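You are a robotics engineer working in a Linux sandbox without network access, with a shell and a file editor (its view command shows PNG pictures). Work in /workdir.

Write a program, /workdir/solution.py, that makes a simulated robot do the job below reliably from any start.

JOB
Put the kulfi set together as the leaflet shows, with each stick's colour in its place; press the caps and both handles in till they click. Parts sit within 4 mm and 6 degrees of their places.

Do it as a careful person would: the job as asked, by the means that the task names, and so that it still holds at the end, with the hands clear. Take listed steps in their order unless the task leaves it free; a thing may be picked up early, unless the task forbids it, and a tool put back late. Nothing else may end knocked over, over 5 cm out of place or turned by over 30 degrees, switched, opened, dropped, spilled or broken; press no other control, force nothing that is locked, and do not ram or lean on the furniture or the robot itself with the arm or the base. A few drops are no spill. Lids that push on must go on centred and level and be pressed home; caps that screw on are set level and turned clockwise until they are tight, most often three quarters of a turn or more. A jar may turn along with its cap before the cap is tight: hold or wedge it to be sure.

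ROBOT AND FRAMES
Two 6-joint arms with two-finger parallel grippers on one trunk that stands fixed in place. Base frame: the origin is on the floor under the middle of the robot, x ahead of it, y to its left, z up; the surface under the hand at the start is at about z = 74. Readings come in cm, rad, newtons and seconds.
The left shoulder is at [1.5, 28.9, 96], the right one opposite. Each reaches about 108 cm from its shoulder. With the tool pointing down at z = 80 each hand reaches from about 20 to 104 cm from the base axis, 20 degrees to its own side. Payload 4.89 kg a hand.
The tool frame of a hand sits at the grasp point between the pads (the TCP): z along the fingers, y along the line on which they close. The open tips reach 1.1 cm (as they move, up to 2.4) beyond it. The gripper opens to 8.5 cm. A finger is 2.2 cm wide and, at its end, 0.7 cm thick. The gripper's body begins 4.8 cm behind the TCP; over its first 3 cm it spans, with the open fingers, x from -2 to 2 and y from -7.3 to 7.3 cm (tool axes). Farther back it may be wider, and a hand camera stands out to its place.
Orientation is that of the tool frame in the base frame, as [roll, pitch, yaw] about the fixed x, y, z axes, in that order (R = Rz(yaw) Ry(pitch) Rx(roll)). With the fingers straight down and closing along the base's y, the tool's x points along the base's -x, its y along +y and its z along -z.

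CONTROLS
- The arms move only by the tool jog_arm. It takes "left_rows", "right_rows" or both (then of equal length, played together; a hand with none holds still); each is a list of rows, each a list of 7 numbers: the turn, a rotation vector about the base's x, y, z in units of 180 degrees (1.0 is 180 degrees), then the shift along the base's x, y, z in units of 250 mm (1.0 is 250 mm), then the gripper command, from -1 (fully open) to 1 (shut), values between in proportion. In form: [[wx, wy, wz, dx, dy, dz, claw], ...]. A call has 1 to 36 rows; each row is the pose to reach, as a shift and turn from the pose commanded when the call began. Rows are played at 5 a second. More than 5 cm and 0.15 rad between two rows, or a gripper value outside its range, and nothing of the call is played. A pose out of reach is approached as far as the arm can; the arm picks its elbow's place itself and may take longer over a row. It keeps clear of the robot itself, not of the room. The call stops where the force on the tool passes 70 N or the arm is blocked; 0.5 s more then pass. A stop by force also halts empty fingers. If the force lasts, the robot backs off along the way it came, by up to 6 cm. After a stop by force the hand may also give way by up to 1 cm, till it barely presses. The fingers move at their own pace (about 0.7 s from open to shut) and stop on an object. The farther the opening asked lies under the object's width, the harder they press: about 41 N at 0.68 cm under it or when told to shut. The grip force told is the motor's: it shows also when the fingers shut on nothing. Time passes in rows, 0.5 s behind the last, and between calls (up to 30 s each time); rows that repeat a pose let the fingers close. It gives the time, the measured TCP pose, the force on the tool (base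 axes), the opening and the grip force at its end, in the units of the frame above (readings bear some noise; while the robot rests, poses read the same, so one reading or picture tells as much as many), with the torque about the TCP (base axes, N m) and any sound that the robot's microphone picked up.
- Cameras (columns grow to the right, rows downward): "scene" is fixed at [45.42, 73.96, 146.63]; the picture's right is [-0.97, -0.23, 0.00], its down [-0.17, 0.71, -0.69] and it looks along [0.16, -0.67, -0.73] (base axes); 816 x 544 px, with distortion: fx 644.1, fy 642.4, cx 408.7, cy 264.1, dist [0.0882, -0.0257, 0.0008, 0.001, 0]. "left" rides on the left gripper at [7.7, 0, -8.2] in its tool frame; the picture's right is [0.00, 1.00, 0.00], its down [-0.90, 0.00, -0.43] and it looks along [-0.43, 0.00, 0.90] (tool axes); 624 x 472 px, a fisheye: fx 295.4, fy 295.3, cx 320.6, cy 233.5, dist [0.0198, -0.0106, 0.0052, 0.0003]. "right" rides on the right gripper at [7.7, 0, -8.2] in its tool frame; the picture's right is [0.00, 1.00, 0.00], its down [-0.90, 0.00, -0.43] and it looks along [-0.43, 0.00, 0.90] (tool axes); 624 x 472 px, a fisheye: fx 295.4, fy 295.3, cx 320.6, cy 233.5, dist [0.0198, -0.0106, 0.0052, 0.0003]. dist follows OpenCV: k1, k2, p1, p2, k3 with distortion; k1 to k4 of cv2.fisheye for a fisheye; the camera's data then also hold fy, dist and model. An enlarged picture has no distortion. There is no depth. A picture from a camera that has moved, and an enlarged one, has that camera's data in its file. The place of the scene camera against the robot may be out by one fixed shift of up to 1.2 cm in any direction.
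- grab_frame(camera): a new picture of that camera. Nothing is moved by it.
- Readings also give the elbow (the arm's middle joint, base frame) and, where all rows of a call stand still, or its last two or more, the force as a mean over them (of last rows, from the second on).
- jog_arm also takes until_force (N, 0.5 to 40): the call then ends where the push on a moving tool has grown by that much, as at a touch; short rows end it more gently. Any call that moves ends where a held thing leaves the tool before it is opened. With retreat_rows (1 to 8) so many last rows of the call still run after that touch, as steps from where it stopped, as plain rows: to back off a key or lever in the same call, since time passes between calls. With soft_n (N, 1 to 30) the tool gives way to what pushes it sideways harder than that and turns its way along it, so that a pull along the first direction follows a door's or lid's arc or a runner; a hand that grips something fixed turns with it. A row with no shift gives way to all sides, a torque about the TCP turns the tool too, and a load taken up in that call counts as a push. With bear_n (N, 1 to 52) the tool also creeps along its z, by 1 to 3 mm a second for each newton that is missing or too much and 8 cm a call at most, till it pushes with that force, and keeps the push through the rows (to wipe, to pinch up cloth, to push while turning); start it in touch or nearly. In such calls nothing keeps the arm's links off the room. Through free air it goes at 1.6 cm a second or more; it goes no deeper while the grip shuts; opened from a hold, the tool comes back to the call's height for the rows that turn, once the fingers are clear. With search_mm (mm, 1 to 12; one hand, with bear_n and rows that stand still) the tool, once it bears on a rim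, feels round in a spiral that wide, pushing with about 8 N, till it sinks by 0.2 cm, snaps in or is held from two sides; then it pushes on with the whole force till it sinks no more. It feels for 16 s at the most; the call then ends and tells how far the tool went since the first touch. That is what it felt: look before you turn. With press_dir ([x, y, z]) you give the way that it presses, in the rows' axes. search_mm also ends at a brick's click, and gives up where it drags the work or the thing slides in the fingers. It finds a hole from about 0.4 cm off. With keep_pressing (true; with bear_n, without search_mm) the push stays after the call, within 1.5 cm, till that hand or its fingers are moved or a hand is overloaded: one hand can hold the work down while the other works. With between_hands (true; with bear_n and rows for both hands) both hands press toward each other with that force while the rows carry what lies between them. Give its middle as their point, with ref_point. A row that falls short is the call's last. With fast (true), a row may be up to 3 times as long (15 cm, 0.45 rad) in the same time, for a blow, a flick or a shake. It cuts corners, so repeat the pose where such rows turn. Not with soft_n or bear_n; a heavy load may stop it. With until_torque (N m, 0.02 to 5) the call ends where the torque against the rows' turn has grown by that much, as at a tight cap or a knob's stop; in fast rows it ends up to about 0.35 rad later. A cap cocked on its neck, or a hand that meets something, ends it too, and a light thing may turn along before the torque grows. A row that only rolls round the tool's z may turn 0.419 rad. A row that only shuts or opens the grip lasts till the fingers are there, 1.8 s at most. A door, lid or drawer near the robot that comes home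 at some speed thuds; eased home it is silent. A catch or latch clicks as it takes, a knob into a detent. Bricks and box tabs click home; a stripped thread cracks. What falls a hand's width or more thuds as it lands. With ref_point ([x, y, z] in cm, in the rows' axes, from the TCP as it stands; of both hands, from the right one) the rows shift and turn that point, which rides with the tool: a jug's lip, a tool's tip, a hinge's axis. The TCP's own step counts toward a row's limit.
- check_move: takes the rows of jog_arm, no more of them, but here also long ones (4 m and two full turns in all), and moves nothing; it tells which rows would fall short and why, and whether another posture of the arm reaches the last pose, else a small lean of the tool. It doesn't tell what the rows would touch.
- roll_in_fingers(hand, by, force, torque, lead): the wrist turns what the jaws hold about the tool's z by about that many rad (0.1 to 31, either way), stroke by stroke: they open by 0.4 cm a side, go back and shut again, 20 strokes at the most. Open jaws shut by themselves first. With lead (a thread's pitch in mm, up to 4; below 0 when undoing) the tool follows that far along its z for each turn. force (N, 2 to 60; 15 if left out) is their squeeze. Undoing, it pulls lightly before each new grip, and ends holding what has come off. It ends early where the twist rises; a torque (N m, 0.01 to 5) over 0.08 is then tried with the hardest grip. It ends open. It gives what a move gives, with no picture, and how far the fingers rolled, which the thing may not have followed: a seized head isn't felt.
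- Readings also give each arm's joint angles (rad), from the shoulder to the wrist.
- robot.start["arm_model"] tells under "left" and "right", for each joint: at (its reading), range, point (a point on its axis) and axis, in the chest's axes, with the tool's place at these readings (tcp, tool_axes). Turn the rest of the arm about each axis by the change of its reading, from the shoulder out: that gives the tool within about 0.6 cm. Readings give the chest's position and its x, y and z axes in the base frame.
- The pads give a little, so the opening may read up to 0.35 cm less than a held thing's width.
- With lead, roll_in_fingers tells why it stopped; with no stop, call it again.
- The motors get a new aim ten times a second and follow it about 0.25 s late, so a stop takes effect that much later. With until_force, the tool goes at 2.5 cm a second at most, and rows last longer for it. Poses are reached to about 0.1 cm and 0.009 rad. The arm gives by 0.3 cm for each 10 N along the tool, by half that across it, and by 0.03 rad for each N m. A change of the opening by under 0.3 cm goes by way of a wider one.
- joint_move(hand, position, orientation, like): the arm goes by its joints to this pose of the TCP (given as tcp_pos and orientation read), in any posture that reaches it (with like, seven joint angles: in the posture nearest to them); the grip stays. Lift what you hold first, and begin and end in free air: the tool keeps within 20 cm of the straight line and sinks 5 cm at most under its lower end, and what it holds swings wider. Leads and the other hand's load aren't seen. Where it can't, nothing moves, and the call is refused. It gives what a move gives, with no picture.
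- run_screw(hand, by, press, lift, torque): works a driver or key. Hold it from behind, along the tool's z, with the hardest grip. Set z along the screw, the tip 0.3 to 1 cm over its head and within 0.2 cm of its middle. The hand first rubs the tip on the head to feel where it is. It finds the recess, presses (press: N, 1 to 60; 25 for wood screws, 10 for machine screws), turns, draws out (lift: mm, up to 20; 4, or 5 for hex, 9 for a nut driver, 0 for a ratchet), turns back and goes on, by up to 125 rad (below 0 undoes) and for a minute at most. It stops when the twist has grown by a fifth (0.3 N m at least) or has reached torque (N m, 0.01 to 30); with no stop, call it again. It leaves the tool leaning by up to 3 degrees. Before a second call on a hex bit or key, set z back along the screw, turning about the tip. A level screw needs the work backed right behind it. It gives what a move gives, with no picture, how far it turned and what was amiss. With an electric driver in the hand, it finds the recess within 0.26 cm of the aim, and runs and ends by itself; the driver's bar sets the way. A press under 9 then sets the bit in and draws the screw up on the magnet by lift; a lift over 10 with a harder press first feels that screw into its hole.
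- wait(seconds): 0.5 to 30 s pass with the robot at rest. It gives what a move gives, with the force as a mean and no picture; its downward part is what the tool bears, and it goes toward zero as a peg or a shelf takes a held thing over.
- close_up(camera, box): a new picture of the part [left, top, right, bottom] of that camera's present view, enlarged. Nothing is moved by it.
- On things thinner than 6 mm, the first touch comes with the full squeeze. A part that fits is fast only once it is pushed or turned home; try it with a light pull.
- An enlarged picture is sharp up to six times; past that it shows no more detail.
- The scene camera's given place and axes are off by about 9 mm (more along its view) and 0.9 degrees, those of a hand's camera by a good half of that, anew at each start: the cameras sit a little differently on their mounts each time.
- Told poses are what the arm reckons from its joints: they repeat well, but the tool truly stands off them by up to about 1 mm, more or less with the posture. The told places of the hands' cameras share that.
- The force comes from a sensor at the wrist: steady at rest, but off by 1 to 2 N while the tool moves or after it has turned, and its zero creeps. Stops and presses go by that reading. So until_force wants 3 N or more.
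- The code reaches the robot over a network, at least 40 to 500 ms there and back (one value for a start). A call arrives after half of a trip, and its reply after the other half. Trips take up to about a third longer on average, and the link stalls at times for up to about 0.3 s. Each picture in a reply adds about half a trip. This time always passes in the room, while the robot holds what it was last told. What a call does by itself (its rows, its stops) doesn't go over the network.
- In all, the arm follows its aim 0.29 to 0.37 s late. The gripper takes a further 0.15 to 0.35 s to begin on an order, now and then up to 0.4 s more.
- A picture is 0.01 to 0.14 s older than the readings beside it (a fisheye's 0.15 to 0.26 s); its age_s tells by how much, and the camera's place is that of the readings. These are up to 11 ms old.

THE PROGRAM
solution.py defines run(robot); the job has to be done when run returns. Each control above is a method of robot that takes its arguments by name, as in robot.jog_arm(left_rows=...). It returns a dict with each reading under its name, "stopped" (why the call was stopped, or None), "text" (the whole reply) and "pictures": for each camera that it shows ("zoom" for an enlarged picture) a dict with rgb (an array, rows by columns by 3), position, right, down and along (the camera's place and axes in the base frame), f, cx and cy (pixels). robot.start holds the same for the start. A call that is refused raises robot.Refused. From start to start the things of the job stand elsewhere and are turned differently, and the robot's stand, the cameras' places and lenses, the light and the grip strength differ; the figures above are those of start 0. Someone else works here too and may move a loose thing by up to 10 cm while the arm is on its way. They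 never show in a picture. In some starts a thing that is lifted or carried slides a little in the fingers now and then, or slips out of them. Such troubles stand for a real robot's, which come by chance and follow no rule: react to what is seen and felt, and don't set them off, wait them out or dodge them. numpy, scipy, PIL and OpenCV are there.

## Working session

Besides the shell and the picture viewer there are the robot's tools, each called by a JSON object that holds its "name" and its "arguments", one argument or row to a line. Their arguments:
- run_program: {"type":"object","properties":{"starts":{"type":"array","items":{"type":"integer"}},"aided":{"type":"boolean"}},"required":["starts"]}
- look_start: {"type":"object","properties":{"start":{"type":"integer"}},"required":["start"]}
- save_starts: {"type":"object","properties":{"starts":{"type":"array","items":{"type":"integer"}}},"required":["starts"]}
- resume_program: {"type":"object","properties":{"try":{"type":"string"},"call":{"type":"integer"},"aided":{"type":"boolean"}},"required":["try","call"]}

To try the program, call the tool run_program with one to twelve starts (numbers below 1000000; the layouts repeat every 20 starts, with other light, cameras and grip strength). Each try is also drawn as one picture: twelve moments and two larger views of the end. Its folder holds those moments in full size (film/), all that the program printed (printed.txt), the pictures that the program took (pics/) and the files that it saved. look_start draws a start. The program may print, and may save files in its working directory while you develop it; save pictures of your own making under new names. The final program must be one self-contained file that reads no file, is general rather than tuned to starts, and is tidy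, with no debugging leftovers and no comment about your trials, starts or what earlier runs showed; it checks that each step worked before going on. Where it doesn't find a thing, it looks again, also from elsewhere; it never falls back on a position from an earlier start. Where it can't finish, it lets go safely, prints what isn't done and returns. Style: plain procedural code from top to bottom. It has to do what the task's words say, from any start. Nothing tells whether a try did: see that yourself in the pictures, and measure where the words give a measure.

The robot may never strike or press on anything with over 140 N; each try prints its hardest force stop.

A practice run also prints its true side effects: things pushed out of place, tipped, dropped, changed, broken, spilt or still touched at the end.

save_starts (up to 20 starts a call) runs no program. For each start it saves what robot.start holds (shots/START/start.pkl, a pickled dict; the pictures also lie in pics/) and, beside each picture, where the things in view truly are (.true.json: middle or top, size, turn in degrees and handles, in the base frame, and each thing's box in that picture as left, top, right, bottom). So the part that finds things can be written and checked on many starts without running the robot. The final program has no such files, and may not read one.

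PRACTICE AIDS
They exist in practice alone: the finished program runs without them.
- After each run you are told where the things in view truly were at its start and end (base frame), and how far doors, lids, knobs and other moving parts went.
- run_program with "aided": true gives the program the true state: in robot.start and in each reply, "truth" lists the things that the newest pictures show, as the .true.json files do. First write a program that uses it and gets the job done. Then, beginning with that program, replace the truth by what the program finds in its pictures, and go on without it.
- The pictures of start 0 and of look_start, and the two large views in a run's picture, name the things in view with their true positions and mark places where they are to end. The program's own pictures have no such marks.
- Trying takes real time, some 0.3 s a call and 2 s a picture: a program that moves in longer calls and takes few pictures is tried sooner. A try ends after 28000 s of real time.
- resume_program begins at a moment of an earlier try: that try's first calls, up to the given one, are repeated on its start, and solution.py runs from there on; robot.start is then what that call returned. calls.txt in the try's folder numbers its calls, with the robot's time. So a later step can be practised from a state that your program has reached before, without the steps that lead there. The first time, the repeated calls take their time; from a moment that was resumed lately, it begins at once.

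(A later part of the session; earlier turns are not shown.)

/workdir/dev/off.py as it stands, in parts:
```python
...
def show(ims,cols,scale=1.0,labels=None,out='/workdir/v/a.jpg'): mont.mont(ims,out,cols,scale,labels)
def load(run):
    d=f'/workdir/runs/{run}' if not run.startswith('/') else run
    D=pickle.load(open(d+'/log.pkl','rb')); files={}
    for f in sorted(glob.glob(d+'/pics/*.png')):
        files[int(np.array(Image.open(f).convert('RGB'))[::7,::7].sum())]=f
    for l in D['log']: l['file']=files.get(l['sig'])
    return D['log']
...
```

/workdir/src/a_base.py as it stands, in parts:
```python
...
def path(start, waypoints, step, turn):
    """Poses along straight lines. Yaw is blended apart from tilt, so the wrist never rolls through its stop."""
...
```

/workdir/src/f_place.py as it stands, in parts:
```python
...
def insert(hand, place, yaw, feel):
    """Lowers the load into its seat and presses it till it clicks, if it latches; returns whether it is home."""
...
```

```bash
cd /workdir; cat src/c_find.py
```

```text
# ---------------------------------------------------------------- finding things
# A thing is a dict of its kind, its pose (where), how well it was seen (share) and, for a stick, its colour.

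def in_tray(point, tray):
    return np.all(np.abs((point[:2] - tray[:2]) @ rot(UP * tray[2])[:2, :2]) < TRAY_HALF)


def floor_at(point):
    return S["table"] + TRAY_FLOOR * any(in_tray(point, tray) for tray in S["trays"].values())


def find_tray(pictures, centre, half):
    """The tray's place and yaw; None if there is no tray within the square round centre."""
    outline = rectangle(np.array(TRAY_HALF) - 0.1, TRAY_RIM - 0.1, 1.0)

    def scene(x, masks=False):
        curve = placed(outline, at_height(x, S["table"]), rot(UP * x[2]))
        return [visible(picture, curve[:, :3]) if masks else (picture, curve) for picture in pictures]

    score, yaw, places = match(pictures[0], outline, at_height(centre, S["table"]), half, 0.4, np.arange(-0.6, 0.61, 0.03))
    fits = [fit(scene, [*places[index][:2], yaw[index]], (1.0, 0.6, 0.4, 0.3, 0.2), [1.0, 1.0, 0.05])
            for index in peaks(score, max(0.25, 0.6 * score.max()), 2, 5)]
    return max(fits, key=lambda item: sum(item[1]), default=(None,))[0]


def find_edge(picture, tray):
    """The y of the table's right edge: the strongest change of colour on a line that runs ahead beyond the tray."""
    ys = np.arange(tray[1] - TRAY_HALF[1] - 6, tray[1] - TRAY_HALF[1] - 32, -0.25)
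    points = at_height(X * tray[0], S["table"]) + grid(Y, ys, X, np.arange(-10.0, 13.0))
    colours = sample(picture["tone"], project(picture, points)).reshape(len(ys), -1, 3)
    colours /= colours.mean(axis=2, keepdims=True)
    seen = visible(picture, points, 0.5).reshape(len(ys), -1)
    change = np.median(np.linalg.norm(colours[4:] - colours[:-4], axis=2) * (seen[4:] & seen[:-4]), axis=1)
    return ys[2 + np.argmax(change > 0.7 * change.max())]


def ring_places(picture, rings, centre, half, pitch, least, most):
    outline = np.vstack([circle(UP * z, radius, 32) for z, radius in rings])
    score, _, places = match(picture, outline, at_height(centre, S["table"] + TRAY_FLOOR), half, pitch)
    return [at_height(places[index], floor_at(places[index])) for index in peaks(score, least, 1.5 / pitch, most)]


def find_moulds(picture, centre, half):
    """Moulds that stand on their rims."""
    found = []
    for place in ring_places(picture, [(MOULD_LENGTH, MOULD_TIP_RADIUS)], centre, half, 0.15, 0.5, 20):
        where = place + UP * MOULD_LENGTH, DOWN
        if looks_like_mould_end(picture, where):
            where, share = fit_part([picture], "mould", where, (0.3, 0.3, 0), (0, 0, 0), (0.2, 0.1))
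            found.append({"kind": "mould", "where": where, "share": share})
    return [thing for thing in found if thing["share"] > 0.33]


def find_caps(picture, centre, half):
    """Caps that lie the right way up."""
    found = []
    for place in ring_places(picture, [(CAP_FACE, CAP_RADIUS)], centre, half, 0.25, 0.35, 20):
        where, share = fit_part([picture], "cap", (place, np.eye(3)), (0.4, 0.4, 0), (0, 0, 0), (0.3, 0.2, 0.1))
        if share > 0.35 and looks_like_cap(picture, where):
            found.append({"kind": "cap", "where": where, "share": share})
    return found


def find_sticks(picture, centre, half):
    """Sticks that stand in their holders."""
    found = []
    for place in ring_places(picture, [(STICK_COLLAR, 1.1), (STICK_LENGTH, 0.5)], centre, half, 0.12, 0.35, 20):
        if stick_colour(picture, (place, np.eye(3))):
            where, share = fit_part([picture], "stick", (place, np.eye(3)), (0.3, 0.3, 0), (0.02, 0.02, 0), (0.2, 0.1),
                                    above=place[2] + 6.5, pivot=9.0)
            found.append({"kind": "stick", "where": where, "share": share, "colour": stick_colour(picture, where)})
    return [thing for thing in found if thing["share"] > 0.5 and thing["colour"]]


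def blobs(picture, names, centre, half, pitch=0.15):
    """The patches of these colours on the level square round centre, each as an array of points."""
    points, pixels, seen = plan_view(picture, centre, half, pitch)
    image = cv2.remap(picture["rgb"], pixels, None, cv2.INTER_LINEAR)
    mask = seen & np.any([coloured(image, name) for name in names], axis=0)
    mask = cv2.morphologyEx(mask.astype(np.uint8), cv2.MORPH_CLOSE, np.ones((3, 3), np.uint8))
    count, labels, sizes, _ = cv2.connectedComponentsWithStats(mask)
    return [points[labels == k] for k in range(1, count) if sizes[k, cv2.CC_STAT_AREA] * pitch ** 2 > 1.5]


def long_axis(points):
    """The middle, direction, length and width of a patch."""
    way = unit([*np.linalg.eigh(np.cov(points[:, :2].T))[1][:, 1], 0.0])
    along, across = points @ way, points @ np.cross(UP, way)
    return points.mean(axis=0), way, np.ptp(along), np.ptp(across)


def find_handles(picture, centre, half):
    """Handles that stand in their holders."""
    found = []
    for blob in blobs(picture, ["blue"], at_height(centre, S["table"] + TRAY_FLOOR + HANDLE_HEIGHT), half):
        middle, way, length, width = long_axis(blob)
        if 4.0 < length < 7.0 and 1.0 < width < 2.8:
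            where = middle - UP * HANDLE_HEIGHT, frame(UP, way)
            where, share = fit_part([picture], "handle", where, (0.4, 0.3, 0), (0, 0, 0.05), (0.3, 0.15, 0.1),
                                    above=middle[2] - 1.0, pivot=HANDLE_HEIGHT)
            found.append({"kind": "handle", "where": where, "share": share})
    return [thing for thing in found if thing["share"] > 0.5]


def middle_of(thing):
    return thing["where"][0] + thing["where"][1][:, 2] * MIDDLE[thing["kind"]]


def has_colour(kind, colour, rgb):
    name = "blue" if kind == "handle" else colour
    return coloured(rgb, name) if name else hsv(rgb)[1] < (0.3 if kind == "cap" else 0.45)


def fit_stray(pictures, thing, reaches):
    """A fallen part with its pose refined in the pictures; its share is 0 if its colour is wrong."""
    kind = thing["kind"]
    where, share = fit_part(pictures, kind, thing["where"], (0.4, 0.4, 0.4), (0.1, 0.1, 0.1 * (kind == "handle")), reaches,
                            pivot=MIDDLE[kind])
    rods = RODS[kind] if kind == "stick" else RODS[kind][:1]
    core = circle(UP * 0.6, 1.4, 16) if kind == "cap" else np.vstack([segment(a, b) for a, b, _, _ in rods])
    colours = np.vstack([colour_at(picture, placed(core, *where)[:, :3]) for picture in pictures])
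    return {**thing, "where": where, "share": share * (has_colour(kind, thing["colour"], colours).mean() > 0.45)}


def find_strays(pictures, kind, colour, centre, half):
    """What may be fallen parts that rest on about the level of centre, also propped up on something.

    One picture gives a part's direction and line of sight, both together its height and its tilt.
    """
    found, above, steps = [], UP * 60 + Y * 0.1, np.arange(-0.36, 0.37, 0.09)
    for slope, height in RESTS[kind]:
        axes = frame(X * np.cos(slope) + UP * np.sin(slope), Y)
        rest = UP * height - axes[:, 2] * MIDDLE[kind], axes
        outline = part_outline(kind, rest, above)
        outline = outline[~hidden_by_part(above, outline[:, :3], kind, rest, -0.015) & (np.abs(outline[:, 5]) < 0.6)]
        outline[:, 2] = np.round(outline[:, 2] / 0.7) * 0.7
        tilts = {"cap": grid(X, steps[::2], Y, steps[::2]), "handle": grid(X, steps[2:-2], UP, steps[::2])}.get(
            kind, np.outer(steps if abs(slope) < 1 else [0.0], X))
        ahead = {"mould": 0.0, "cap": 1.4, "stick": 3.7, "handle": 4.5}[kind]
        for picture in pictures:
            score, yaw, places = match(picture, outline, centre, half, 0.2, np.arange(0, 2 * np.pi, 0.07 if abs(slope) < 1 else 7))
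            spots = (places + UP * height + ahead * np.stack([np.cos(yaw), np.sin(yaw), 0 * yaw], axis=2)).reshape(-1, 3)
            level = on_stand_area(spots, -1.0) == (centre[2] > S["table"] + 3) if abs(slope) < 1 else True
            score *= (has_colour(kind, colour, colour_at(picture, spots)) & level).reshape(score.shape)
            for index in peaks(score, 0.2, 5, 8):
                where = compose((places[index], rot(UP * yaw[index])), rest)
                shifts = grid(unit(picture["eye"] - places[index]), np.arange(-1.2, 3.1, 0.3), where[1][:, 2], (-0.3, 0.0, 0.3))
                where = search_part(pictures, kind, [turned(where, tilt, MIDDLE[kind]) for tilt in tilts], shifts, 1)[0]
                found.append(fit_stray(pictures, {"kind": kind, "where": where, "colour": colour}, (0.4, 0.3, 0.2, 0.1)))
    return [thing for thing in found if thing["share"] > 0.25]


def plan_dots(picture):
    """Round spots of the sticks' colours that lie in a pale ring: a list of (pixel, radius, colour)."""
    dots = []
    ring = circle(np.zeros(3), 1.0, 16)[:, :2]
    for name in COLOURS:
        mask = coloured(cv2.GaussianBlur(picture["rgb"], (0, 0), 0.7), name).astype(np.uint8)
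        for contour in cv2.findContours(mask, cv2.RETR_EXTERNAL, cv2.CHAIN_APPROX_NONE)[0]:
            pixel, radius = cv2.minEnclosingCircle(contour)
            if 2 < radius < 60 and cv2.contourArea(cv2.convexHull(contour)) > 1.4 * radius ** 2:
                _, saturation, value = hsv(sample(picture["rgb"], pixel + ring * (1.45 * radius + 1)))
                if np.quantile(saturation, 0.85) < 0.35 and np.quantile(value, 0.3) > 0.25:
                    dots.append((np.array(pixel), radius, name))
    return dots


def plan_pose(picture, pixels):
    """The pose of the colour plan whose six dots lie at these pixels, and by how much they miss it."""
    way = rays(picture, pixels)
    view = frame(way.mean(axis=0), picture["axes"][:, 0])
    flat = way @ view
    flat = flat[:, :2] / flat[:, 2:]
    _, turns, shifts, _ = cv2.solvePnPGeneric(HOLES * PLAN_SCALE, flat, np.eye(3), None, flags=cv2.SOLVEPNP_IPPE)
    poses = [(picture["eye"] + view @ shift.ravel(), view @ rot(turn.ravel())) for turn, shift in zip(turns, shifts)]
    where = min(poses, key=lambda item: abs(item[1][2, 0]) + max(0, -item[1][2, 2]) + max(0, item[1][0, 2]))
    dots = where[0] + HOLES * PLAN_SCALE @ where[1].T
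    return where, np.linalg.norm(np.cross(dots - picture["eye"], way), axis=1).max()


def find_plan(picture):
    """Reads the leaflet's view from above: the colour for each hole, and the pose of that drawing."""
    dots = plan_dots(picture)
    pixels = np.array([dot[0] for dot in dots])
    readings = []
    for a, (middle, radius, _) in enumerate(dots):
        near = [k for k, dot in enumerate(dots) if k != a and 2.5 < np.linalg.norm(dot[0] - middle) / radius < 12]
        for b, c in ((b, c) for b in near for c in near if b != c):
            right, back = pixels[b] - middle, pixels[c] - middle
            if right[0] * back[1] - right[1] * back[0] > -0.5 * np.linalg.norm(right) * np.linalg.norm(back):
                continue
            grid = middle + np.outer(np.sign(HOLES[:, 0]), right) + np.outer(HOLES[:, 1] > 0, back)
            misses = np.linalg.norm(grid[:, None] - pixels, axis=2)
            chosen = misses.argmin(axis=1)
            if misses.min(axis=1).max() > 0.2 * np.linalg.norm(right) or len(set(chosen)) < 6:
                continue
            where, miss = plan_pose(picture, pixels[chosen])
            bar = np.array([(x, y, 0.0) for x in np.linspace(-2, 2, 9) for y in np.linspace(-8.4, -6.2, 23)])
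            label = coloured(colour_at(picture, where[0] + bar * PLAN_SCALE @ where[1].T), "blue").mean()
            if miss < 0.25:
                readings.append((label + 0.01 * where[1][2, 1], [dots[k][2] for k in chosen], where))
    return max(readings, key=lambda item: item[0])[1:] if readings else None
```

```bash
cd /workdir; cat dev/x3.py dev/brief.py dev/stat.py dev/hooks.py; cat tr.sh; ls runs/019_start10; for s in 10; do python dev/brief.py 019_start$s | tail -70 | cut -c1-190; done
```

```text
_QUOTA = {'mould': 2, 'cap': 1, 'stick': 2, 'handle': 1}; _RNG = []
_jog0 = jog
def jog(**a):
    if not _RNG: _RNG.append(np.random.default_rng(int(sum(S['robot'].start['left_tcp_pos']) * 100) + _SEED))
    rng = _RNG[0]
    for hand in OTHER:
        load, rows = S['load'][hand], a.get(hand + '_rows')
        if load and rows and all(k.endswith('_rows') for k in a) and len(rows) > 4 and not holding(OTHER[hand]) and _QUOTA[load['kind']] \
                and np.hypot(*rows[-1][3:5]) > 0.2 and rng.random() < (0.6 if load['kind'] == 'mould' else 0.8):
            _QUOTA[load['kind']] -= 1
            k = int(rng.integers(1, max(2, len(rows) - 3)))
            b = {key: [list(r) for r in v[:k + 4]] for key, v in a.items()}
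            for r in b[hand + '_rows'][k:]: r[6] = float(np.clip(1 - 2 * (load['width'] + 2.5) / 8.5, -1, 1))
            r = S['robot'].jog_arm(**b); S['reply'] = r
            log('DROP', hand, load['kind'], load['grip'], 'row', k, 'of', len(rows), r[hand + '_tcp_pos'], r.get('heard'))
            S['robot'].wait(seconds=1.0)
            _jog0(**{hand + '_rows': [[0.0] * 6 + [claw(hand)]] * 3})
    return _jog0(**a)

def assemble():
    holes = sorted(range(len(HOLES)), key=lambda k: -gap(seat('cap', k)[0], shoulder("right")))[1:3]
    for kind in LAYERS:
        for index in list(holes):
            if kind == 'mould' and index == holes[0]:
                S['things'].sort(key=lambda t: t['where'][0][1]); 
            if fit_next(kind, index): S["seated"].append((kind, index))
            else: holes.remove(index); print('FAILED', kind); S['lost'] = None
    for end in (0, 1):
        if fit_next("handle", end): S["seated"].append(('handle', end))
        else: print('FAILED handle'); break
    return 'test: out of place %s' % out_of_place()
_plan_pick = plan_pick
def plan_pick(thing, options):
    c, h, g = _plan_pick(thing, options)
    return c - 10 * bool(thing.get('stray')), h, g
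_SEED = 2
import re,sys
run=sys.argv[1]; a=float(sys.argv[2]) if len(sys.argv)>2 else 0; b=float(sys.argv[3]) if len(sys.argv)>3 else 1e9; out=[]
def r1(v): return '['+','.join('%.1f'%x for x in eval(v))+']'
for l in open('/workdir/runs/%s/trace.txt'%run):
    t=float(l[1:].split()[0])
    if not a<=t<=b: continue
    V=re.findall(r'\[-?[\d.]+, -?[\d.]+, -?[\d.]+\]',l); w=l.split(); n=w[2]; ok='-> True' in l; s=None
    if 'RAISED' in l: s=None if 'slipped' in l else 'RAISED %s %s'%(n,l.split('RAISED')[1][:90].strip())
    elif n=='DROP': s='\nDROP %s %s %s'%(w[3][0],w[5],r1(V[0]))
    elif n=='look_for': s='LF%s=%s'%(r1(V[0])[:-6]+']',(r1(V[1])+r1(V[2])+re.findall(r' (0\.\d\d)[ }]',l)[-1] if ok else 'no'))
    elif n=='take': s='take:%s:%s%s'%(w[3][1],w[5],'' if ok else '!FAIL')
    elif n=='look_again' and '-> None' in l: s='GONE'
    elif n in('reach_in','insert') and not ok: s=n+'!FAIL'
    elif n=='line_up' and '-> None' in l: s='lineup!FAIL'
    elif n=='measure_hold' and (w[3]=='(left' or float(re.search(r'-> ([\d.]+)',l).group(1))<0.5): s='mh%s'%re.search(r'-> ([\d.]+)',l).group(1)
    elif n in('set_down','survey','press_home'): s=n
    elif n=='pick_up' and not ok: s='pick!FAIL'
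    elif n=='fit_next': s='FIT %s %s\n'%(w[3][1:],'ok' if ok else 'FAILED')
    elif n=='JOG' and re.search('pop|out of reach|blocked|short',l): s='JOG:'+l.split("['")[1].replace('hand out of reach, approached as far as the arm can','OOR')[:60] if "['" in l else None
    if s: out.append(('\n%d#%s '%(t,w[1][1:-1])+s[1:]) if s[0]=='\n' else ('%d:'%t if n in('look_for',) else '')+s)
print(re.sub(r'\n\s*\n','\n',' '.join(out)))
import re,sys,glob,numpy as np
for d in sorted(glob.glob('/workdir/runs/%s_start*'%sys.argv[1]),key=lambda s:int(s.split('start')[-1])):
    print('==',d[-12:]); last={}
    for l in open(d+'/trace.txt'):
        t=l.split(']')[0]+']'
        v=[np.array(eval(m)) for m in re.findall(r'\[-?[\d.]+, -?[\d.]+, -?[\d.]+\]',l)]
        if ' look_again ' in l:
            k=re.search(r'\{(\w+)',l).group(1)
            if '-> None' in l: print(t,'GONE',k,v[0])
            elif np.linalg.norm((v[2]-v[0])[:2])>1.0: print(t,'MOVED',k,v[0],v[2])
        elif ' take ' in l:
            h=l.split('(')[1].split()[0]
            if '-> True' in l: last[h]=v[-2:]
            else: print(t,'take failed',l[15:90])
        elif ' measure_hold ' in l and len(v)>=2:
            h=l.split('(')[1].split()[0]; k=re.search(r'\{(\w+)',l).group(1); sh=float(re.search(r'-> ([\d.]+)',l).group(1))
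            piv={'mould':2.2 if h=='left' else 8.2,'cap':0.6,'stick':9.1,'handle':11.5}[k]
            if h in last:
                a=last[h][0]+last[h][1]*piv; b=v[-2]+v[-1]*piv; da=np.linalg.norm(v[-1]-last[h][1])
                if np.linalg.norm((b-a)[[0,2]])>0.45 or da>0.09 or sh<0.5: print(t,'slide',h,k,(b-a).round(2),'turn %.2f'%da,'share',sh)
            last[h]=v[-2:]
        elif 'track_stand' in l and '-> False' in l: print(l[:100].strip())
        elif ('shows_seated' in l and '-> False' in l) or 'recover' in l or 'set_down' in l or 'REACH' in l or 'press_home' in l or ('hand_over' in l and 'False' in l) or re.search('thud|pop|leant|out of reach',l): print(l[:150].strip())
        elif " insert " in l and "-> False" in l or " line_up " in l and "-> None" in l or " reach_in " in l and "-> False" in l: print(l[:100].strip())


import pickle as _pk, copy as _cp, time as _tm, traceback as _tb, inspect as _in
np.set_printoptions(precision=2, suppress=True, linewidth=170)
_LOG = []; _OUT = []; _CALLS = [0]
def _t(): return '[%.0f #%d]' % (S['reply']['time_s'], _CALLS[0])
def log(*a):
    _OUT.append(_t() + ' ' + ' '.join(map(str, a))); open('trace.txt', 'a').write(_OUT[-1] + '\n')
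def _state(): return {k: _cp.deepcopy(v) for k, v in S.items() if k not in ('robot', 'reply', 'lens')}
_adopt = adopt
def adopt(picture, hand):
    p = _adopt(picture, hand)
    who = [f.function for f in _in.stack()[1:5]]
    _LOG.append(dict(pic={k: v for k, v in p.items() if k not in ('rgb', 'tone')}, S=_state(), who=who, time=S['reply']['time_s'], call=_CALLS[0],
                     reply={k: v for k, v in S['reply'].items() if k not in ('pictures', 'text', 'arm_model')}, sig=int(p['rgb'][::7, ::7].sum())))
    p['n'] = len(_LOG) - 1
    return p
_jog = jog
def jog(**a):
    r = _jog(**a)
    extra = [l for l in r['text'].split('\n') if not l.startswith(('left_', 'right_', 'chest', 'time_s', 'left joints', 'right joints', 'truth'))]
    extra = [e for e in extra if not any(w in e for w in ('as much as was asked', 'so far'))]
    h = 'right' if 'right_rows' in a else 'left'
    if extra or r['stopped']: log('JOG', h, r[h + '_tcp_pos'], 'F', r[h + '_ft_force'], 'o', r[h + '_opening'], [e[:220] for e in extra])
    return r
def _short(v):
        if 'rgb' in v: return '<pic %s>' % v.get('n')
        return '{' + ' '.join(_short(x) for k, x in v.items() if k != 'merit') + '}'
    if isinstance(v, np.ndarray) and v.shape == (3, 3): return 'z%s' % np.round(v[:, 2], 3).tolist()
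    if isinstance(v, np.ndarray): return str(np.round(v, 3 if abs(v).max() < 2 else 2).tolist()) if v.size < 11 else 'arr'
    if isinstance(v, (list, tuple)): return '(' + ' '.join(map(_short, v)) + ')'
    if isinstance(v, (float, np.floating)): return '%.2f' % v
    return str(v)
def _trace(name):
    f = globals()[name]
    def g(*a, **k):
        try: r = f(*a, **k)
        except RuntimeError as e:
            log(name, 'RAISED', str(e)[:150]); raise
        more = _short(S['load'][a[0]]) if name in ('measure_hold', 'take') else _short(S['stand']) if name == 'track_stand' else \
            [(t['kind'][0] + (t.get('colour') or ' ')[0], *t['where'][0][:2].round(1).tolist()) for t in S['things']] if name == 'survey' else _short(S['things'][-1]) if name == 'look_for' and r else ''
        log(name, _short(a), '->', _short(r), more); return r
    globals()[name] = g
for _n in open_trace.split():
    if _n in globals(): _trace(_n)
class _Count:
    def __init__(self, robot): self._r = robot; self.start = robot.start; self.Refused = robot.Refused
    def __getattr__(self, name):
        f = getattr(self._r, name)
        def g(**k):
            _CALLS[0] += 1
            return f(**k)
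        return g
_run = run
def run(robot):
    t0 = _tm.time(); c0 = _tm.process_time()
    try: _run(_Count(robot))
    except Exception: print('CRASH', _tb.format_exc()[-900:])
    _pk.dump(dict(log=_LOG, S=_state(), arm=robot.start.get('arm_model')), open('log.pkl', 'wb'))
    print('END sim %.0f real %.0f cpu %.0f pics %d' % (S['reply']['time_s'], _tm.time() - t0, _tm.process_time() - c0, len(_LOG)), len(S['seated']), 'latched', S['latched'])
_path = path
def path(start, waypoints, step, turn):
    poses = _path(start, waypoints, step, turn)
    return poses
_rows = rows_from
def rows_from(hand, start, poses):
    worst = min(spare_reach(hand, q) for q in poses)
    if worst < -0.7: log('REACH', hand, round(worst, 1), [q[0].round(1).tolist() for q in poses if spare_reach(hand, q) == worst][:1], [f.function for f in _in.stack()[3:6]])
    return _rows(hand, start, poses)
#!/bin/bash
# tr.sh run from to [width]
awk -v a=$2 -v b=$3 '{t=substr($1,2)+0; if(t>=a&&t<=b) print}' /workdir/runs/$1/trace.txt | sed -e 's/, /,/g; s/right/R/g; s/left/L/g; s/z\[0.0,0.0,-\?1.0\]//g' | cut -c1-${4:-200}
calls.txt
film
film.png
log.pkl
pics
printed.txt
solution.py
trace.txt
survey survey take:l:tip mh0.94 take:r:mould 
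91#53 DROP r mould [73.1,1.9,97.9] 155:LF[73.1,1.8]=no take:l:tip mh1.00 take:r:mould FIT mould ok
 take:l:tip mh0.99 take:r:mould FIT mould ok
 take:r:cap FIT cap ok
 take:r:cap 
303#163 DROP r cap [69.2,10.5,91.7] 362:LF[69.2,10.5]=[93.0,8.0,76.0][-0.0,-0.0,-1.0]0.82 take:l:underside mh0.79 take:r:cap FIT cap ok
 take:r:stick 
435#220 DROP r stick [66.8,-6.4,98.2] 469:LF[66.8,-6.4]=[61.0,-16.1,77.1][-0.3,0.9,-0.2]0.71 take:r:head 
486#249 DROP r head [63.3,17.4,101.9] 522:LF[63.3,17.3,]=[58.8,-4.1,75.2][0.2,1.0,-0.1]0.53 take:l:point mh0.74 take:r:stick FIT stick ok
 take:r:stick FIT stick ok
 take:r:handle 
623#327 DROP r handle [71.3,13.6,99.6] 647:LF[71.3,13.6]=no take:r:handle RAISED line_up stopped in row 16 (left hand): the force on the tool passed its limit at 73 N (the readin RAISED put_
 survey survey 736:LF[72.0,-1.5]=no 742:LF[72.0,-33.5]=no 746:LF[90.0,-15.5]=no 756:LF[90.0,-41.5]=no 762:LF[72.0,30.5]=no 769:LF[90.0,16.5]=no survey 820:LF[74.1,5.7]=no 826:LF[74.1,-26.3]=
```

```bash
cd /workdir; ./tr.sh 019_start10 620 700 260; cat runs/019_start10/printed.txt | tail; sed -n 1,5p runs/019_start10/calls.txt
```

```text
[623 #327] DROP R handle handle row 12 of 19 [71.35,13.61,99.57] None
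[627 #329] line_up RAISED a part slipped out of the fingers
[627 #329] put_in RAISED a part slipped out of the fingers
[632 #333] recover () -> None 
[635 #336] shows_seated (<pic 95> handle 0) -> False 
[638 #339] shows_seated (<pic 97> handle 0) -> False 
[647 #344] look_for (handle None [71.34,13.55,99.58]) -> False 
[653 #346] look_again (R {handle ([61.51,-32.36,74.39] ) 0.63} [61.51,-32.36,85.89]) -> {handle ([61.61,-32.24,74.39] ) 0.86} 
[659 #349] reach_in (R handle ([61.61,-32.39,86.88] z[-0.0,0.149,-0.989])) -> True 
[660 #350] take (R handle handle ([61.61,-32.24,74.39] )) -> True {handle handle ([-0.07,-1.73,12.4] z[0.005,0.15,-0.989]) 1.36}
[662 #351] pick_up (R {handle ([61.51,-32.36,74.39] ) 0.63} {inf 0.58 inf 0.96 inf 1.33 inf 0.58 0.74 inf 1.05 inf 2.06 inf 0.96 1.56 1.04 2.32 1.25 5.73 inf 2.83 4.93 1.93 12.49 1.52 13.03}) -> True 
[662 #351] get_part (handle None {inf 0.58 inf 0.96 inf 1.33 inf 0.58 0.74 inf 1.05 inf 2.06 inf 0.96 1.56 1.04 2.32 1.25 5.73 inf 2.83 4.93 1.93 12.49 1.52 13.03}) -> True 
[666 #352] JOG R [71.87,11.34,103.21] F [-0.5,-2.6,-0.4] o 1.36 ['stopped in row 16 (L hand): the force on the tool passed its limit at 73 N (the readings are from after the stop) (hand on the other arm); the commanded pose is now the measured one']
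[666 #352] line_up RAISED stopped in row 16 (L hand): the force on the tool passed its limit at 73 N (the readings are from after the stop) (hand on the other arm); the comm
[666 #352] put_in RAISED stopped in row 16 (L hand): the force on the tool passed its limit at 73 N (the readings are from after the stop) (hand on the other arm); the comm
[674 #356] recover () -> None 
[678 #359] measure_hold (R (<pic 102>)) -> 0.85 {handle handle ([-0.07,-2.23,12.35] z[0.005,0.175,-0.985]) 1.36}
[680 #361] measure_hold (R (<pic 103>)) -> 0.84 {handle handle ([-0.08,-2.2,12.32] z[0.005,0.175,-0.985]) 1.36}
[680 #361] line_up (R 0 0.02) -> ([71.42,13.56,74.79] 0.02) 
[688 #365] JOG R [71.38,13.58,87.36] F [0.9,0.2,-1.4] o 1.36 ['heard: snap']
[688 #365] insert (R [71.42,13.56,74.79] 0.02 True) -> True 
[695 #369] put_in (R 0) -> True 
[695 #370] shows_seated (<pic 104> handle 0) -> True 
[695 #370] fit_next (handle 0) -> True 
FAILED handle
Not done: test: out of place [('stick', 3)]
END sim 880 real 1316 cpu 190 pics 159 7 latched 3
1 2.3 s jog_arm
2 2.4 s close_up
3 5.8 s jog_arm
4 5.8 s close_up
5 9.4 s jog_arm
```

```bash
cd /workdir; for s in 7 8 9 12 13; do echo "== $s"; python dev/brief.py 019_start$s | cut -c1-330; done; cat dev/off.py
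```

```text
== 7
survey survey take:l:tip 
88#45 DROP l tip [56.1,3.9,101.8] 167:LF[56.1,3.9,]=no take:l:tip 
189#87 DROP l tip [55.4,8.4,101.0] 266:LF[55.3,8.4,]=no take:l:tip mh0.96 take:r:mould FIT mould ok
 take:l:tip mh0.97 take:r:mould FIT mould ok
 take:r:cap 
400#180 DROP r cap [71.2,-11.0,91.4] 426:LF[71.2,-10.9]=[72.0,-23.5,74.4][0.0,0.0,1.0]0.44 take:r:cap FIT cap ok
 take:r:cap FIT cap ok
 take:r:stick 
515#240 DROP r stick [68.7,-7.5,98.3] 538:LF[68.7,-7.5]=no take:r:stick 
564#264 DROP r stick [67.5,-11.7,98.3] 599:LF[67.5,-11.8]=[63.8,-27.2,76.3][0.4,0.9,-0.1]0.80 reach_in!FAIL take:r:shaft set_down 663:LF[64.1,20.0]=[62.3,15.5,76.6][0.4,0.9,-0.1]0.80 take:l:shaft mh0.94 take:r:stick FIT stick ok
 take:r:stick FIT stick ok
 take:r:handle 
771#370 DROP r handle [61.2,-17.2,102.7] 806:LF[61.2,-17.3,]=[84.6,-2.5,74.0][0.1,-1.0,0.1]0.65 take:r:bar set_down 859:LF[64.1,20.0]=[53.5,24.3,74.3][0.9,-0.4,0.1]0.62 take:l:other mh0.85 take:r:handle insert!FAIL FIT handle ok
 take:r:handle FIT handle ok

== 8
survey survey take:l:tip mh0.97 take:r:mould 
119#53 DROP r mould [65.5,5.8,97.1] 173:LF[65.5,5.8]=[63.0,1.6,79.6][0.0,-0.0,1.0]0.78 take:r:mould 
192#81 DROP r mould [65.7,5.8,94.3] 244:LF[65.7,5.8]=[62.9,1.7,79.6][0.0,-0.0,1.0]0.79 take:r:mould FIT mould ok
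 take:l:tip mh0.94 take:r:mould FIT mould ok
 take:r:cap 
364#152 DROP r cap [70.1,-9.1,91.3] 392:LF[70.1,-9.1]=[72.7,-22.9,74.3][0.0,0.0,1.0]0.41 take:r:cap FIT cap ok
 take:r:cap FIT cap ok
 take:r:stick 
495#212 DROP r stick [57.5,-8.4,98.3] 522:LF[57.5,-8.4]=[53.2,-15.8,74.3][0.0,-0.0,1.0]0.74 take:r:stick 
540#236 DROP r stick [65.6,5.9,98.3] 581:LF[65.6,5.9]=[66.6,30.8,76.5][-0.1,-1.0,-0.2]0.80 take:l:shaft mh0.91 take:r:stick FIT stick ok
 take:r:stick FIT stick ok
 take:r:handle FIT handle ok
 take:r:handle 
756#333 DROP r handle [73.5,-3.8,102.6] 782:LF[73.5,-3.8,]=no survey survey 842:LF[65.0,-1.9]=no 849:LF[65.0,-33.9]=no 857:LF[83.0,-15.9]=no 868:LF[83.0,-41.9]=no 877:LF[65.0,30.1]=no 885:LF[83.0,16.1]=no survey 938:LF[67.1,5.3]=no 945:LF[67.1,-26.7]=no 953:LF[85.1,-8.7]=no 967:LF[85.1,-34.7]=no 975:LF[67.1,37.3]=no 984:LF[85.1,

== 9
survey survey take:l:tip mh0.85 take:r:mould 
107#53 DROP r mould [80.8,3.1,97.0] 178:LF[80.8,3.1]=no take:l:tip mh0.96 take:r:mould 
218#102 DROP r mould [80.8,3.1,91.2] 267:LF[80.8,3.1]=[77.3,2.2,79.5][0.0,0.0,1.0]0.76 take:r:mould FIT mould ok
 take:l:tip mh0.98 take:r:mould FIT mould ok
 take:r:cap 
374#173 DROP r cap [83.0,-26.7,91.4] 398:LF[83.1,-26.7]=[92.1,-31.2,74.0][0.0,0.0,1.0]0.78 GONE pick!FAIL take:r:cap FIT cap ok
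 take:r:cap FIT cap ok
 take:r:stick 
493#236 DROP r stick [80.8,3.0,98.3] 532:LF[80.8,3.0]=[76.5,-11.6,76.0][1.0,0.2,-0.2]0.80 take:r:stick 
550#264 DROP r stick [80.9,3.1,98.3] 585:LF[80.9,3.0]=[79.2,-10.5,74.4][-0.7,0.7,0.0]0.52 take:l:shaft mh0.97 take:r:stick FIT stick ok
 reach_in!FAIL reach_in!FAIL take:r:point JOG:right OOR: row 9 (row 9: joint 3 at its end (1 is at the sho RAISED set_down the right arm fell short of its goal RAISED get_part the right arm fell short of its goal JOG:the right forearm leant on something, up to 53 N', 'stopped  RAISED line_up stopped in row 18 (right hand): the a
 take:r:handle 
1028#498 DROP r handle [79.0,-4.8,102.5] 1068:LF[79.0,-4.9,]=[90.3,-5.0,76.6][-0.6,-0.8,-0.1]0.67 take:r:other JOG:right OOR: row 8 (row 8: joint 3 at its end (1 is at the sho RAISED set_down the right arm fell short of its goal RAISED get_part the right arm fell short of its goal JOG:right OOR: row 27 (row 27: joint 6 at its en
 JOG:right OOR: row 6 (row 6: joint 3 at its end (1 is at the sho RAISED set_down the right arm fell short of its goal JOG:right OOR: row 13 (row 13: joint 3 at its end (1 is at the s RAISED set_down the right arm fell short of its goal JOG:right OOR: row 13 (row 13: joint 3 at its end (1 is at the s RAISED set_down the right ar
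== 12
survey survey take:l:tip mh0.94 take:r:mould 
96#53 DROP r mould [69.4,2.8,91.2] FIT mould ok
 take:l:tip 
128#71 DROP l tip [55.0,12.8,100.9] 202:LF[55.0,12.9,]=no take:l:tip mh0.88 take:r:mould FIT mould ok
 take:r:cap 
272#138 DROP r cap [71.5,4.3,91.5] 294:LF[71.5,4.2]=[86.5,8.8,73.9][0.0,0.0,1.0]0.78 take:r:cap FIT cap ok
 take:r:cap FIT cap ok
 take:r:stick 
372#198 DROP r stick [66.8,-0.3,98.2] 411:LF[66.8,-0.3]=[59.0,-9.6,79.6][0.3,1.0,0.1]0.80 take:r:head 
427#227 DROP r head [58.3,19.6,101.6] 463:LF[58.3,19.6,]=[59.4,-6.6,76.1][-0.9,0.5,-0.1]0.77 take:l:head set_down 514:LF[71.0,27.8]=[74.1,35.8,76.6][-0.3,-0.9,-0.2]0.79 take:l:shaft mh0.91 take:r:stick FIT stick ok
 take:r:stick FIT stick ok
 take:r:handle 
614#326 DROP r handle [62.1,-7.7,102.8] 646:LF[62.1,-7.6,]=[76.9,-10.3,76.4][-1.0,-0.2,-0.0]0.82 take:r:handle insert!FAIL FIT handle ok
 take:r:leg set_down 779:LF[57.0,27.8]=[55.6,35.3,75.0][-0.3,-0.9,0.0]0.63 take:l:leg mh0.73 take:r:handle FIT handle ok

== 13
survey survey take:l:tip 
81#45 DROP l tip [55.2,5.0,101.7] 156:LF[55.2,5.0,]=no take:l:tip mh0.96 take:r:mould FIT mould ok
 take:l:tip 
231#113 DROP l tip [53.9,11.8,101.0] 306:LF[53.9,11.8,]=no take:l:tip mh0.95 take:r:mould FIT mould ok
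 take:r:cap 
379#180 DROP r cap [67.0,-14.7,91.2] 404:LF[67.0,-14.8]=[70.0,-27.8,74.3][0.0,0.0,1.0]0.71 take:r:cap FIT cap ok
 take:r:cap FIT cap ok
 take:r:stick 
487#240 DROP r stick [59.4,-6.6,98.2] 523:LF[59.4,-6.6]=[67.5,-11.7,76.0][-1.0,0.2,-0.1]0.73 take:r:point 
541#269 DROP r point [56.1,26.7,103.3] 577:LF[56.1,26.7,]=[55.0,4.9,76.1][0.6,0.8,-0.2]0.77 take:l:head set_down 622:LF[58.1,26.7]=[54.7,18.8,76.4][0.4,0.9,-0.1]0.81 take:l:shaft mh0.82 take:r:stick FIT stick ok
 take:r:stick FIT stick ok
 take:r:handle 
726#368 DROP r handle [49.8,-33.0,102.6] 747:LF[49.8,-33.0,]=no take:r:handle FIT handle ok
 survey survey 848:LF[55.0,-6.6]=no 853:LF[55.0,-38.6]=no 874:LF[73.0,-20.6]=[81.0,-13.4,75.3][-0.3,-1.0,0.0]0.55 take:r:bar set_down 928:LF[56.1,26.7]=no survey survey 983:LF[55.0,-6.6]=no 988:LF[55.0,-38.6]=no 995:LF[73.0,-20.6]=no 1006:LF[73.0,-46.6]=no 1020:LF[55.0,25.4]=[45.3,30.8,75.4][0.9,-0.4,-0.0]0.57 take:l:other mh0.6

import sys,pickle,json,glob,time,os
import numpy as np, cv2
from PIL import Image
sys.path.insert(0,'/workdir/dev'); import mont
np.set_printoptions(precision=3,suppress=True,linewidth=160)
for f in sorted(glob.glob('/workdir/src/[a-y]_*.py')): exec(compile(open(f).read(),f,'exec'))
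class FakeRobot: pass
def init(start):
    r=FakeRobot(); r.start=start
    S.clear(); S.update(robot=r,reply=start,mount={h:np.zeros(6) for h in OTHER},table=74.0,seated=[],load={h:None for h in OTHER},handles=[],trays={})
def shots(s):
    d=pickle.load(open(f'/workdir/shots/{s}/start.pkl','rb')); init(d)
    T={}
    for c in ['scene','left','right']:
        for t in json.load(open(f'/workdir/shots/{s}/pics/000_{c}.true.json'))['things']: T[(t['name'],tuple(t['centre']))]=t
    return d,list(T.values())
def draw(p,P,col=(0,255,0),img=None,r=1):
    im=(p['rgb'] if img is None else img).copy()
    if len(P):
        for u in project(p,np.array(P)[:,:3]):
            if np.all(abs(u)<5000): cv2.circle(im,(int(round(u[0])),int(round(u[1]))),r,col,-1)
    return im
def show(ims,cols,scale=1.0,labels=None,out='/workdir/v/a.jpg'): mont.mont(ims,out,cols,scale,labels)
def load(run):
    d=f'/workdir/runs/{run}' if not run.startswith('/') else run
    D=pickle.load(open(d+'/log.pkl','rb')); files={}
    for f in sorted(glob.glob(d+'/pics/*.png')):
        files[int(np.array(Image.open(f).convert('RGB'))[::7,::7].sum())]=f
    for l in D['log']: l['file']=files.get(l['sig'])
    return D['log']
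def pic(l):
    r=FakeRobot(); r.start=pickle.load(open('/workdir/shots/0/start.pkl','rb'))
    S.clear(); S.update(__import__('copy').deepcopy(l['S'])); S['robot']=r; S['reply']=r.start
    if 'filled' in S: S['seated']=[(k,i) for i,f in enumerate(S['filled']) for k in LAYERS[:f]]+[('handle',e) for e in S['handles']]
    rgb=np.array(Image.open(l['file']).convert('RGB')); tone=np.sqrt(rgb.astype(np.float32)+8)*16
    S['reply']={**S['reply'],**l['reply']}
    return {'tools':{h:pose(h) for h in OTHER},'widths':{h:opening(h) for h in OTHER},**l['pic'],'rgb':rgb,'tone':cv2.GaussianBlur(tone,(0,0),0.8)}

def big(p,k=2):
    b={**p,'rgb':cv2.resize(p['rgb'],None,fx=k,fy=k,interpolation=cv2.INTER_CUBIC),'f':p['f']*k,'cx':p['cx']*k+(k-1)/2,'cy':p['cy']*k+(k-1)/2}
    if 'fy' in b: b['fy']*=k
    return b
def over(p,kind,w,k=1,gam=0.7):
    o=part_outline(kind,w,p['eye']); o=o[in_sight(p,o[:,:3],kind,w,-np.inf)]; b=big(p,k)
    return draw(b,o,img=np.clip((b['rgb']/255.)**gam*255,0,255).astype(np.uint8))
```

```bash
cd /workdir; ./tr.sh 019_start9 600 760 330 | grep -v "shows_seated" | head -50; cat runs/019_start9/printed.txt | tail -5
```

```text
[600 #290] reach_in (L shaft ([75.43,-7.21,76.49] )) -> True 
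[602 #291] take (L stick shaft ([79.0,-10.71,74.42] z[-0.713,0.701,0.024])) -> True {stick shaft ([5.0,0.0,2.05] z[-1.0,-0.0,-0.015]) 0.44}
[604 #292] pick_up (L {stick ([79.16,-10.52,74.36] z[-0.723,0.69,0.035]) red 0.52 True} {0.00 0.00 0.00}) -> True 
[616 #297] measure_hold (L (<pic 90> <pic 91>)) -> 0.97 {stick shaft ([5.15,0.03,0.22] z[-0.98,0.008,0.201]) 0.44}
[623 #299] reach_in (R stick ([60.18,-2.96,101.79] z[-0.579,0.813,0.066])) -> True 
[625 #300] take (R stick stick ([54.45,5.09,103.81] z[0.566,-0.796,-0.215])) -> True {stick stick ([1.41,0.0,9.94] z[-0.146,-0.0,-0.989]) 1.28}
[633 #303] hand_over ((0.15 0.00)) -> None 
[633 #303] get_part (stick red {inf 0.93 1.75 2.42 2.90}) -> True 
[636 #306] measure_hold (R (<pic 93>)) -> 0.91 {stick stick ([1.42,0.17,9.97] z[-0.147,0.003,-0.989]) 1.28}
[638 #308] measure_hold (R (<pic 94>)) -> 0.92 {stick stick ([1.41,0.17,9.98] z[-0.148,0.004,-0.989]) 1.28}
[638 #308] line_up (R 0 0.54) -> ([80.94,3.04,78.17] 0.54) 
[649 #312] JOG R [81.02,2.86,88.19] F [-0.8,0.1,0.6] o 1.28 []
[649 #312] insert (R [80.94,3.04,78.17] 0.54 False) -> True 
[653 #314] put_in (R 0) -> True 
[653 #315] fit_next (stick 0) -> True 
[656 #317] look_again (R {stick ([76.45,-11.63,76.05] z[0.963,0.221,-0.151]) red 0.80 True} [85.22,-9.62,74.67]) -> {stick ([76.45,-11.64,76.02] z[0.964,0.222,-0.148]) red 0.80 True} 
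[663 #320] JOG R [85.2,-9.56,77.96] F [0.0,-0.3,1.6] o 2.84 []
[663 #320] reach_in (R head ([85.22,-9.62,76.58] )) -> False 
[668 #324] look_again (R {stick ([76.45,-11.64,76.02] z[0.964,0.222,-0.148]) red 0.80 True} [81.27,-10.53,75.29]) -> {stick ([76.49,-11.64,76.01] z[0.964,0.222,-0.148]) red 0.80 True} 
[676 #327] JOG R [81.32,-10.59,78.02] F [0.2,0.4,0.7] o 1.84 []
[676 #327] reach_in (R shaft ([81.31,-10.53,77.22] )) -> False 
[681 #331] look_again (R {stick ([76.49,-11.64,76.01] z[0.964,0.222,-0.148]) red 0.80 True} [79.19,-11.01,75.6]) -> {stick ([76.51,-11.64,75.99] z[0.963,0.222,-0.15]) red 0.80 True} 
[688 #334] JOG R [79.21,-11.01,77.98] F [-0.1,0.2,1.1] o 1.84 []
[688 #334] reach_in (R point ([79.21,-11.02,77.57] )) -> True 
[690 #335] take (R stick point ([76.51,-11.64,75.99] z[0.963,0.222,-0.15])) -> True {stick point ([2.77,0.0,2.04] z[-0.989,-0.0,0.148]) 0.48}
[692 #336] pick_up (R {stick ([76.45,-11.63,76.05] z[0.963,0.221,-0.151]) red 0.80 True} {0.00 0.00 0.00}) -> True 
[694 #337] REACH R -4.7 [[62.7,28.5,103.4]] ['set_down','g','get_part']
[697 #338] JOG R [65.44,21.51,102.22] F [-0.5,0.7,-2.6] o 0.48 ['R hand out of reach,approached as far as the arm can: row 9 (row 9: joint 3 at its end (1 is at the shoulder); short by 3.3 cm and 0.07 rad)']
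[697 #338] set_down RAISED the R arm fell short of its goal
[697 #338] get_part RAISED the R arm fell short of its goal
[698 #339] REACH R -1.1 [[65.5,21.5,103.2]] ['recover','g','fit_next']
[704 #342] recover () -> None 
[708 #343] JOG R [71.95,10.95,94.01] F [-1.3,-0.1,5.5] o 0.48 ['the R forearm leant on something,up to 53 N','stopped in row 18 (R hand): the arm was blocked; the commanded pose is now the measured one']
[708 #343] line_up RAISED stopped in row 18 (R hand): the arm was blocked; the commanded pose is now the measured one
[708 #343] put_in RAISED stopped in row 18 (R hand): the arm was blocked; the commanded pose is now the measured one
[709 #344] JOG L [65.0,50.05,107.88] F [0.4,0.3,-0.3] o 3.0 ['the R forearm leant on something,up to 8 N']
[720 #347] recover () -> None 
[723 #348] line_up RAISED a part slipped out of the fingers
[723 #348] put_in RAISED a part slipped out of the fingers
[730 #352] recover () -> None 
FAILED stick
FAILED handle
Not done: test: out of place [('stick', 0)]
END sim 1272 real 1889 cpu 182 pics 183 5 latched 2
```

```bash
cd /workdir; python - <<'E'
import pickle
d=pickle.load(open('shots/0/start.pkl','rb'))
import numpy as np
np.set_printoptions(precision=3,suppress=True)
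for h in ('left','right'):
    m=d['arm_model'][h]
    for k in m: print(h,k,m[k])
E
```

```text
left at [0.33039, 0.46408, 0.0, 1.33867, 1.8031, 1.5701, 0.33039]
left range [[-2.96706, 2.96706], [-1.65806, 1.95477], [0.0, 0.0], [0.03491, 2.86234], [-1.15192, 4.76475], [-2.96706, 2.96706], [-3.05433, 3.05433]]
left point [[6.0, 42.0, 0.0], [1.52, 28.95, 0.0], [1.52, 28.95, 0.0], [23.77, 35.17, 38.01], [59.85, 22.79, 28.99], [55.73, 10.77, 28.99], [65.19, 7.52, 19.0]]
left axis [[0.0, 0.0, -1.0], [0.3245, 0.9459, 0.0], [0.0, 0.0, 0.0], [0.3245, 0.9459, 0.0], [-0.3245, -0.9459, 0.0], [0.9459, -0.3245, 0.0003], [0.0, 0.0008, 1.0]]
left slides [False, False, False, False, False, False, False]
left tcp [65.19, 7.51, 4.79]
left tool_axes [[-1.0, 0.0001, 0.0], [0.0001, 1.0, -0.0008], [0.0, -0.0008, -1.0]]
right at [-0.21729, -0.20804, 0.0, 2.02458, 1.81619, 1.5701, -0.21572]
right range [[-2.96706, 2.96706], [-1.65806, 1.95477], [0.0, 0.0], [0.03491, 2.86234], [-1.15192, 4.76475], [-2.96706, 2.96706], [-3.05433, 3.05433]]
right point [[6.0, -42.0, 0.0], [8.98, -28.52, 0.0], [8.98, -28.52, 0.0], [-2.42, -39.42, 41.58], [34.71, -47.62, 32.05], [37.44, -35.22, 32.05], [47.21, -37.37, 22.04]]
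right axis [[0.0, 0.0, 1.0], [0.2156, 0.9765, 0.0], [0.0, 0.0, 0.0], [0.2156, 0.9765, 0.0], [-0.2156, -0.9765, 0.0], [-0.9765, 0.2156, 0.0003], [-0.0002, 0.0007, -1.0]]
right slides [False, False, False, False, False, False, False]
right tcp [47.2, -37.36, 7.84]
right tool_axes [[-1.0, 0.0016, 0.0002], [0.0016, 1.0, 0.0007], [-0.0002, 0.0007, -1.0]]
```

```bash
cd /workdir; ./tr.sh 019_start10 860 900 230 | tail -22; echo; ./tr.sh 019_start9 1230 1290 200 | grep -v JOG | tail -22; ./tr.sh 019_start9 730 1030 200 | grep -v "survey\|look_for" | head -20
```

```text
[869 #463] shows_seated (<pic 150> cap 1) -> True 
[869 #463] shows_seated (<pic 150> cap 3) -> False 
[869 #464] shows_seated (<pic 151> cap 3) -> False 
[872 #467] shows_seated (<pic 153> cap 3) -> True 
[872 #467] shows_seated (<pic 150> stick 1) -> True 
[872 #467] shows_seated (<pic 150> stick 3) -> False 
[872 #468] shows_seated (<pic 154> stick 3) -> False 
[873 #471] shows_seated (<pic 156> stick 3) -> False 
[876 #474] shows_seated (<pic 158> stick 3) -> False 
[876 #474] shows_seated (<pic 150> handle 0) -> True 

[1231 #565] shows_seated (<pic 180> stick 0) -> False 
[1236 #568] shows_seated (<pic 182> stick 0) -> False 
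[1238 #569] REACH R -4.6 [[62.7,28.5,103.4]] ['set_down','g','finish']
[1240 #570] set_down RAISED the R arm fell short of its goal
[1241 #571] REACH R -1.1 [[69.0,18.5,102.2]] ['recover','g','persevere']
[1247 #574] recover () -> None 
[1248 #575] REACH R -4.6 [[62.7,28.5,103.4]] ['set_down','g','finish']
[1252 #576] set_down RAISED the R arm fell short of its goal
[1253 #577] REACH R -1.2 [[62.8,23.2,104.6]] ['recover','g','persevere']
[1260 #580] recover () -> None 
[1262 #581] REACH R -4.6 [[62.7,28.5,103.4]] ['set_down','g','finish']
[1266 #582] set_down RAISED the R arm fell short of its goal
[1267 #583] REACH R -1.0 [[62.8,22.9,104.6]] ['recover','g','persevere']
[1272 #586] recover () -> None 
[730 #352] recover () -> None 
[733 #355] shows_seated (<pic 100> stick 4) -> False 
[737 #358] shows_seated (<pic 102> stick 4) -> False 
[1003 #490] get_part (stick red {inf 0.93 1.74 2.40 2.91}) -> False 
[1003 #490] fit_next (stick 4) -> False 
[1013 #492] look_again (R {handle ([61.58,-37.3,74.37] ) 0.57} [61.58,-37.3,85.87]) -> {handle ([61.62,-37.22,74.37] ) 0.89} 
[1020 #495] reach_in (R handle ([61.47,-36.93,86.81] z[0.151,-0.292,-0.945])) -> True 
[1022 #496] take (R handle handle ([61.62,-37.22,74.37] )) -> True {handle handle ([1.65,3.32,11.8] z[-0.148,-0.289,-0.946]) 1.32}
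[1024 #497] pick_up (R {handle ([61.58,-37.3,74.37] ) 0.57} {inf inf inf inf inf 1.76 1.43 inf inf inf inf 1.15 inf 2.16 inf inf inf inf 2.43 inf 5.84 inf inf 5.03 inf 12.60 inf}) -> True 
[1024 #497] get_part (handle None {inf inf inf inf inf 1.76 1.43 inf inf inf inf 1.15 inf 2.16 inf inf inf inf 2.43 inf 5.84 inf inf 5.03 inf 12.60 inf}) -> True 
[1028 #498] DROP R handle handle row 10 of 22 [78.98,-4.81,102.52] thud,thud
```

```bash
cd /workdir; python - <<'E'
import sys; sys.path.insert(0,'dev')
from off import *
ims=[np.array(Image.open(f'shots/{s}/pics/000_scene.png').convert('RGB')) for s in (9,13,3,0)]
show(ims,2,0.9)
E
```

```text
(no output)
```

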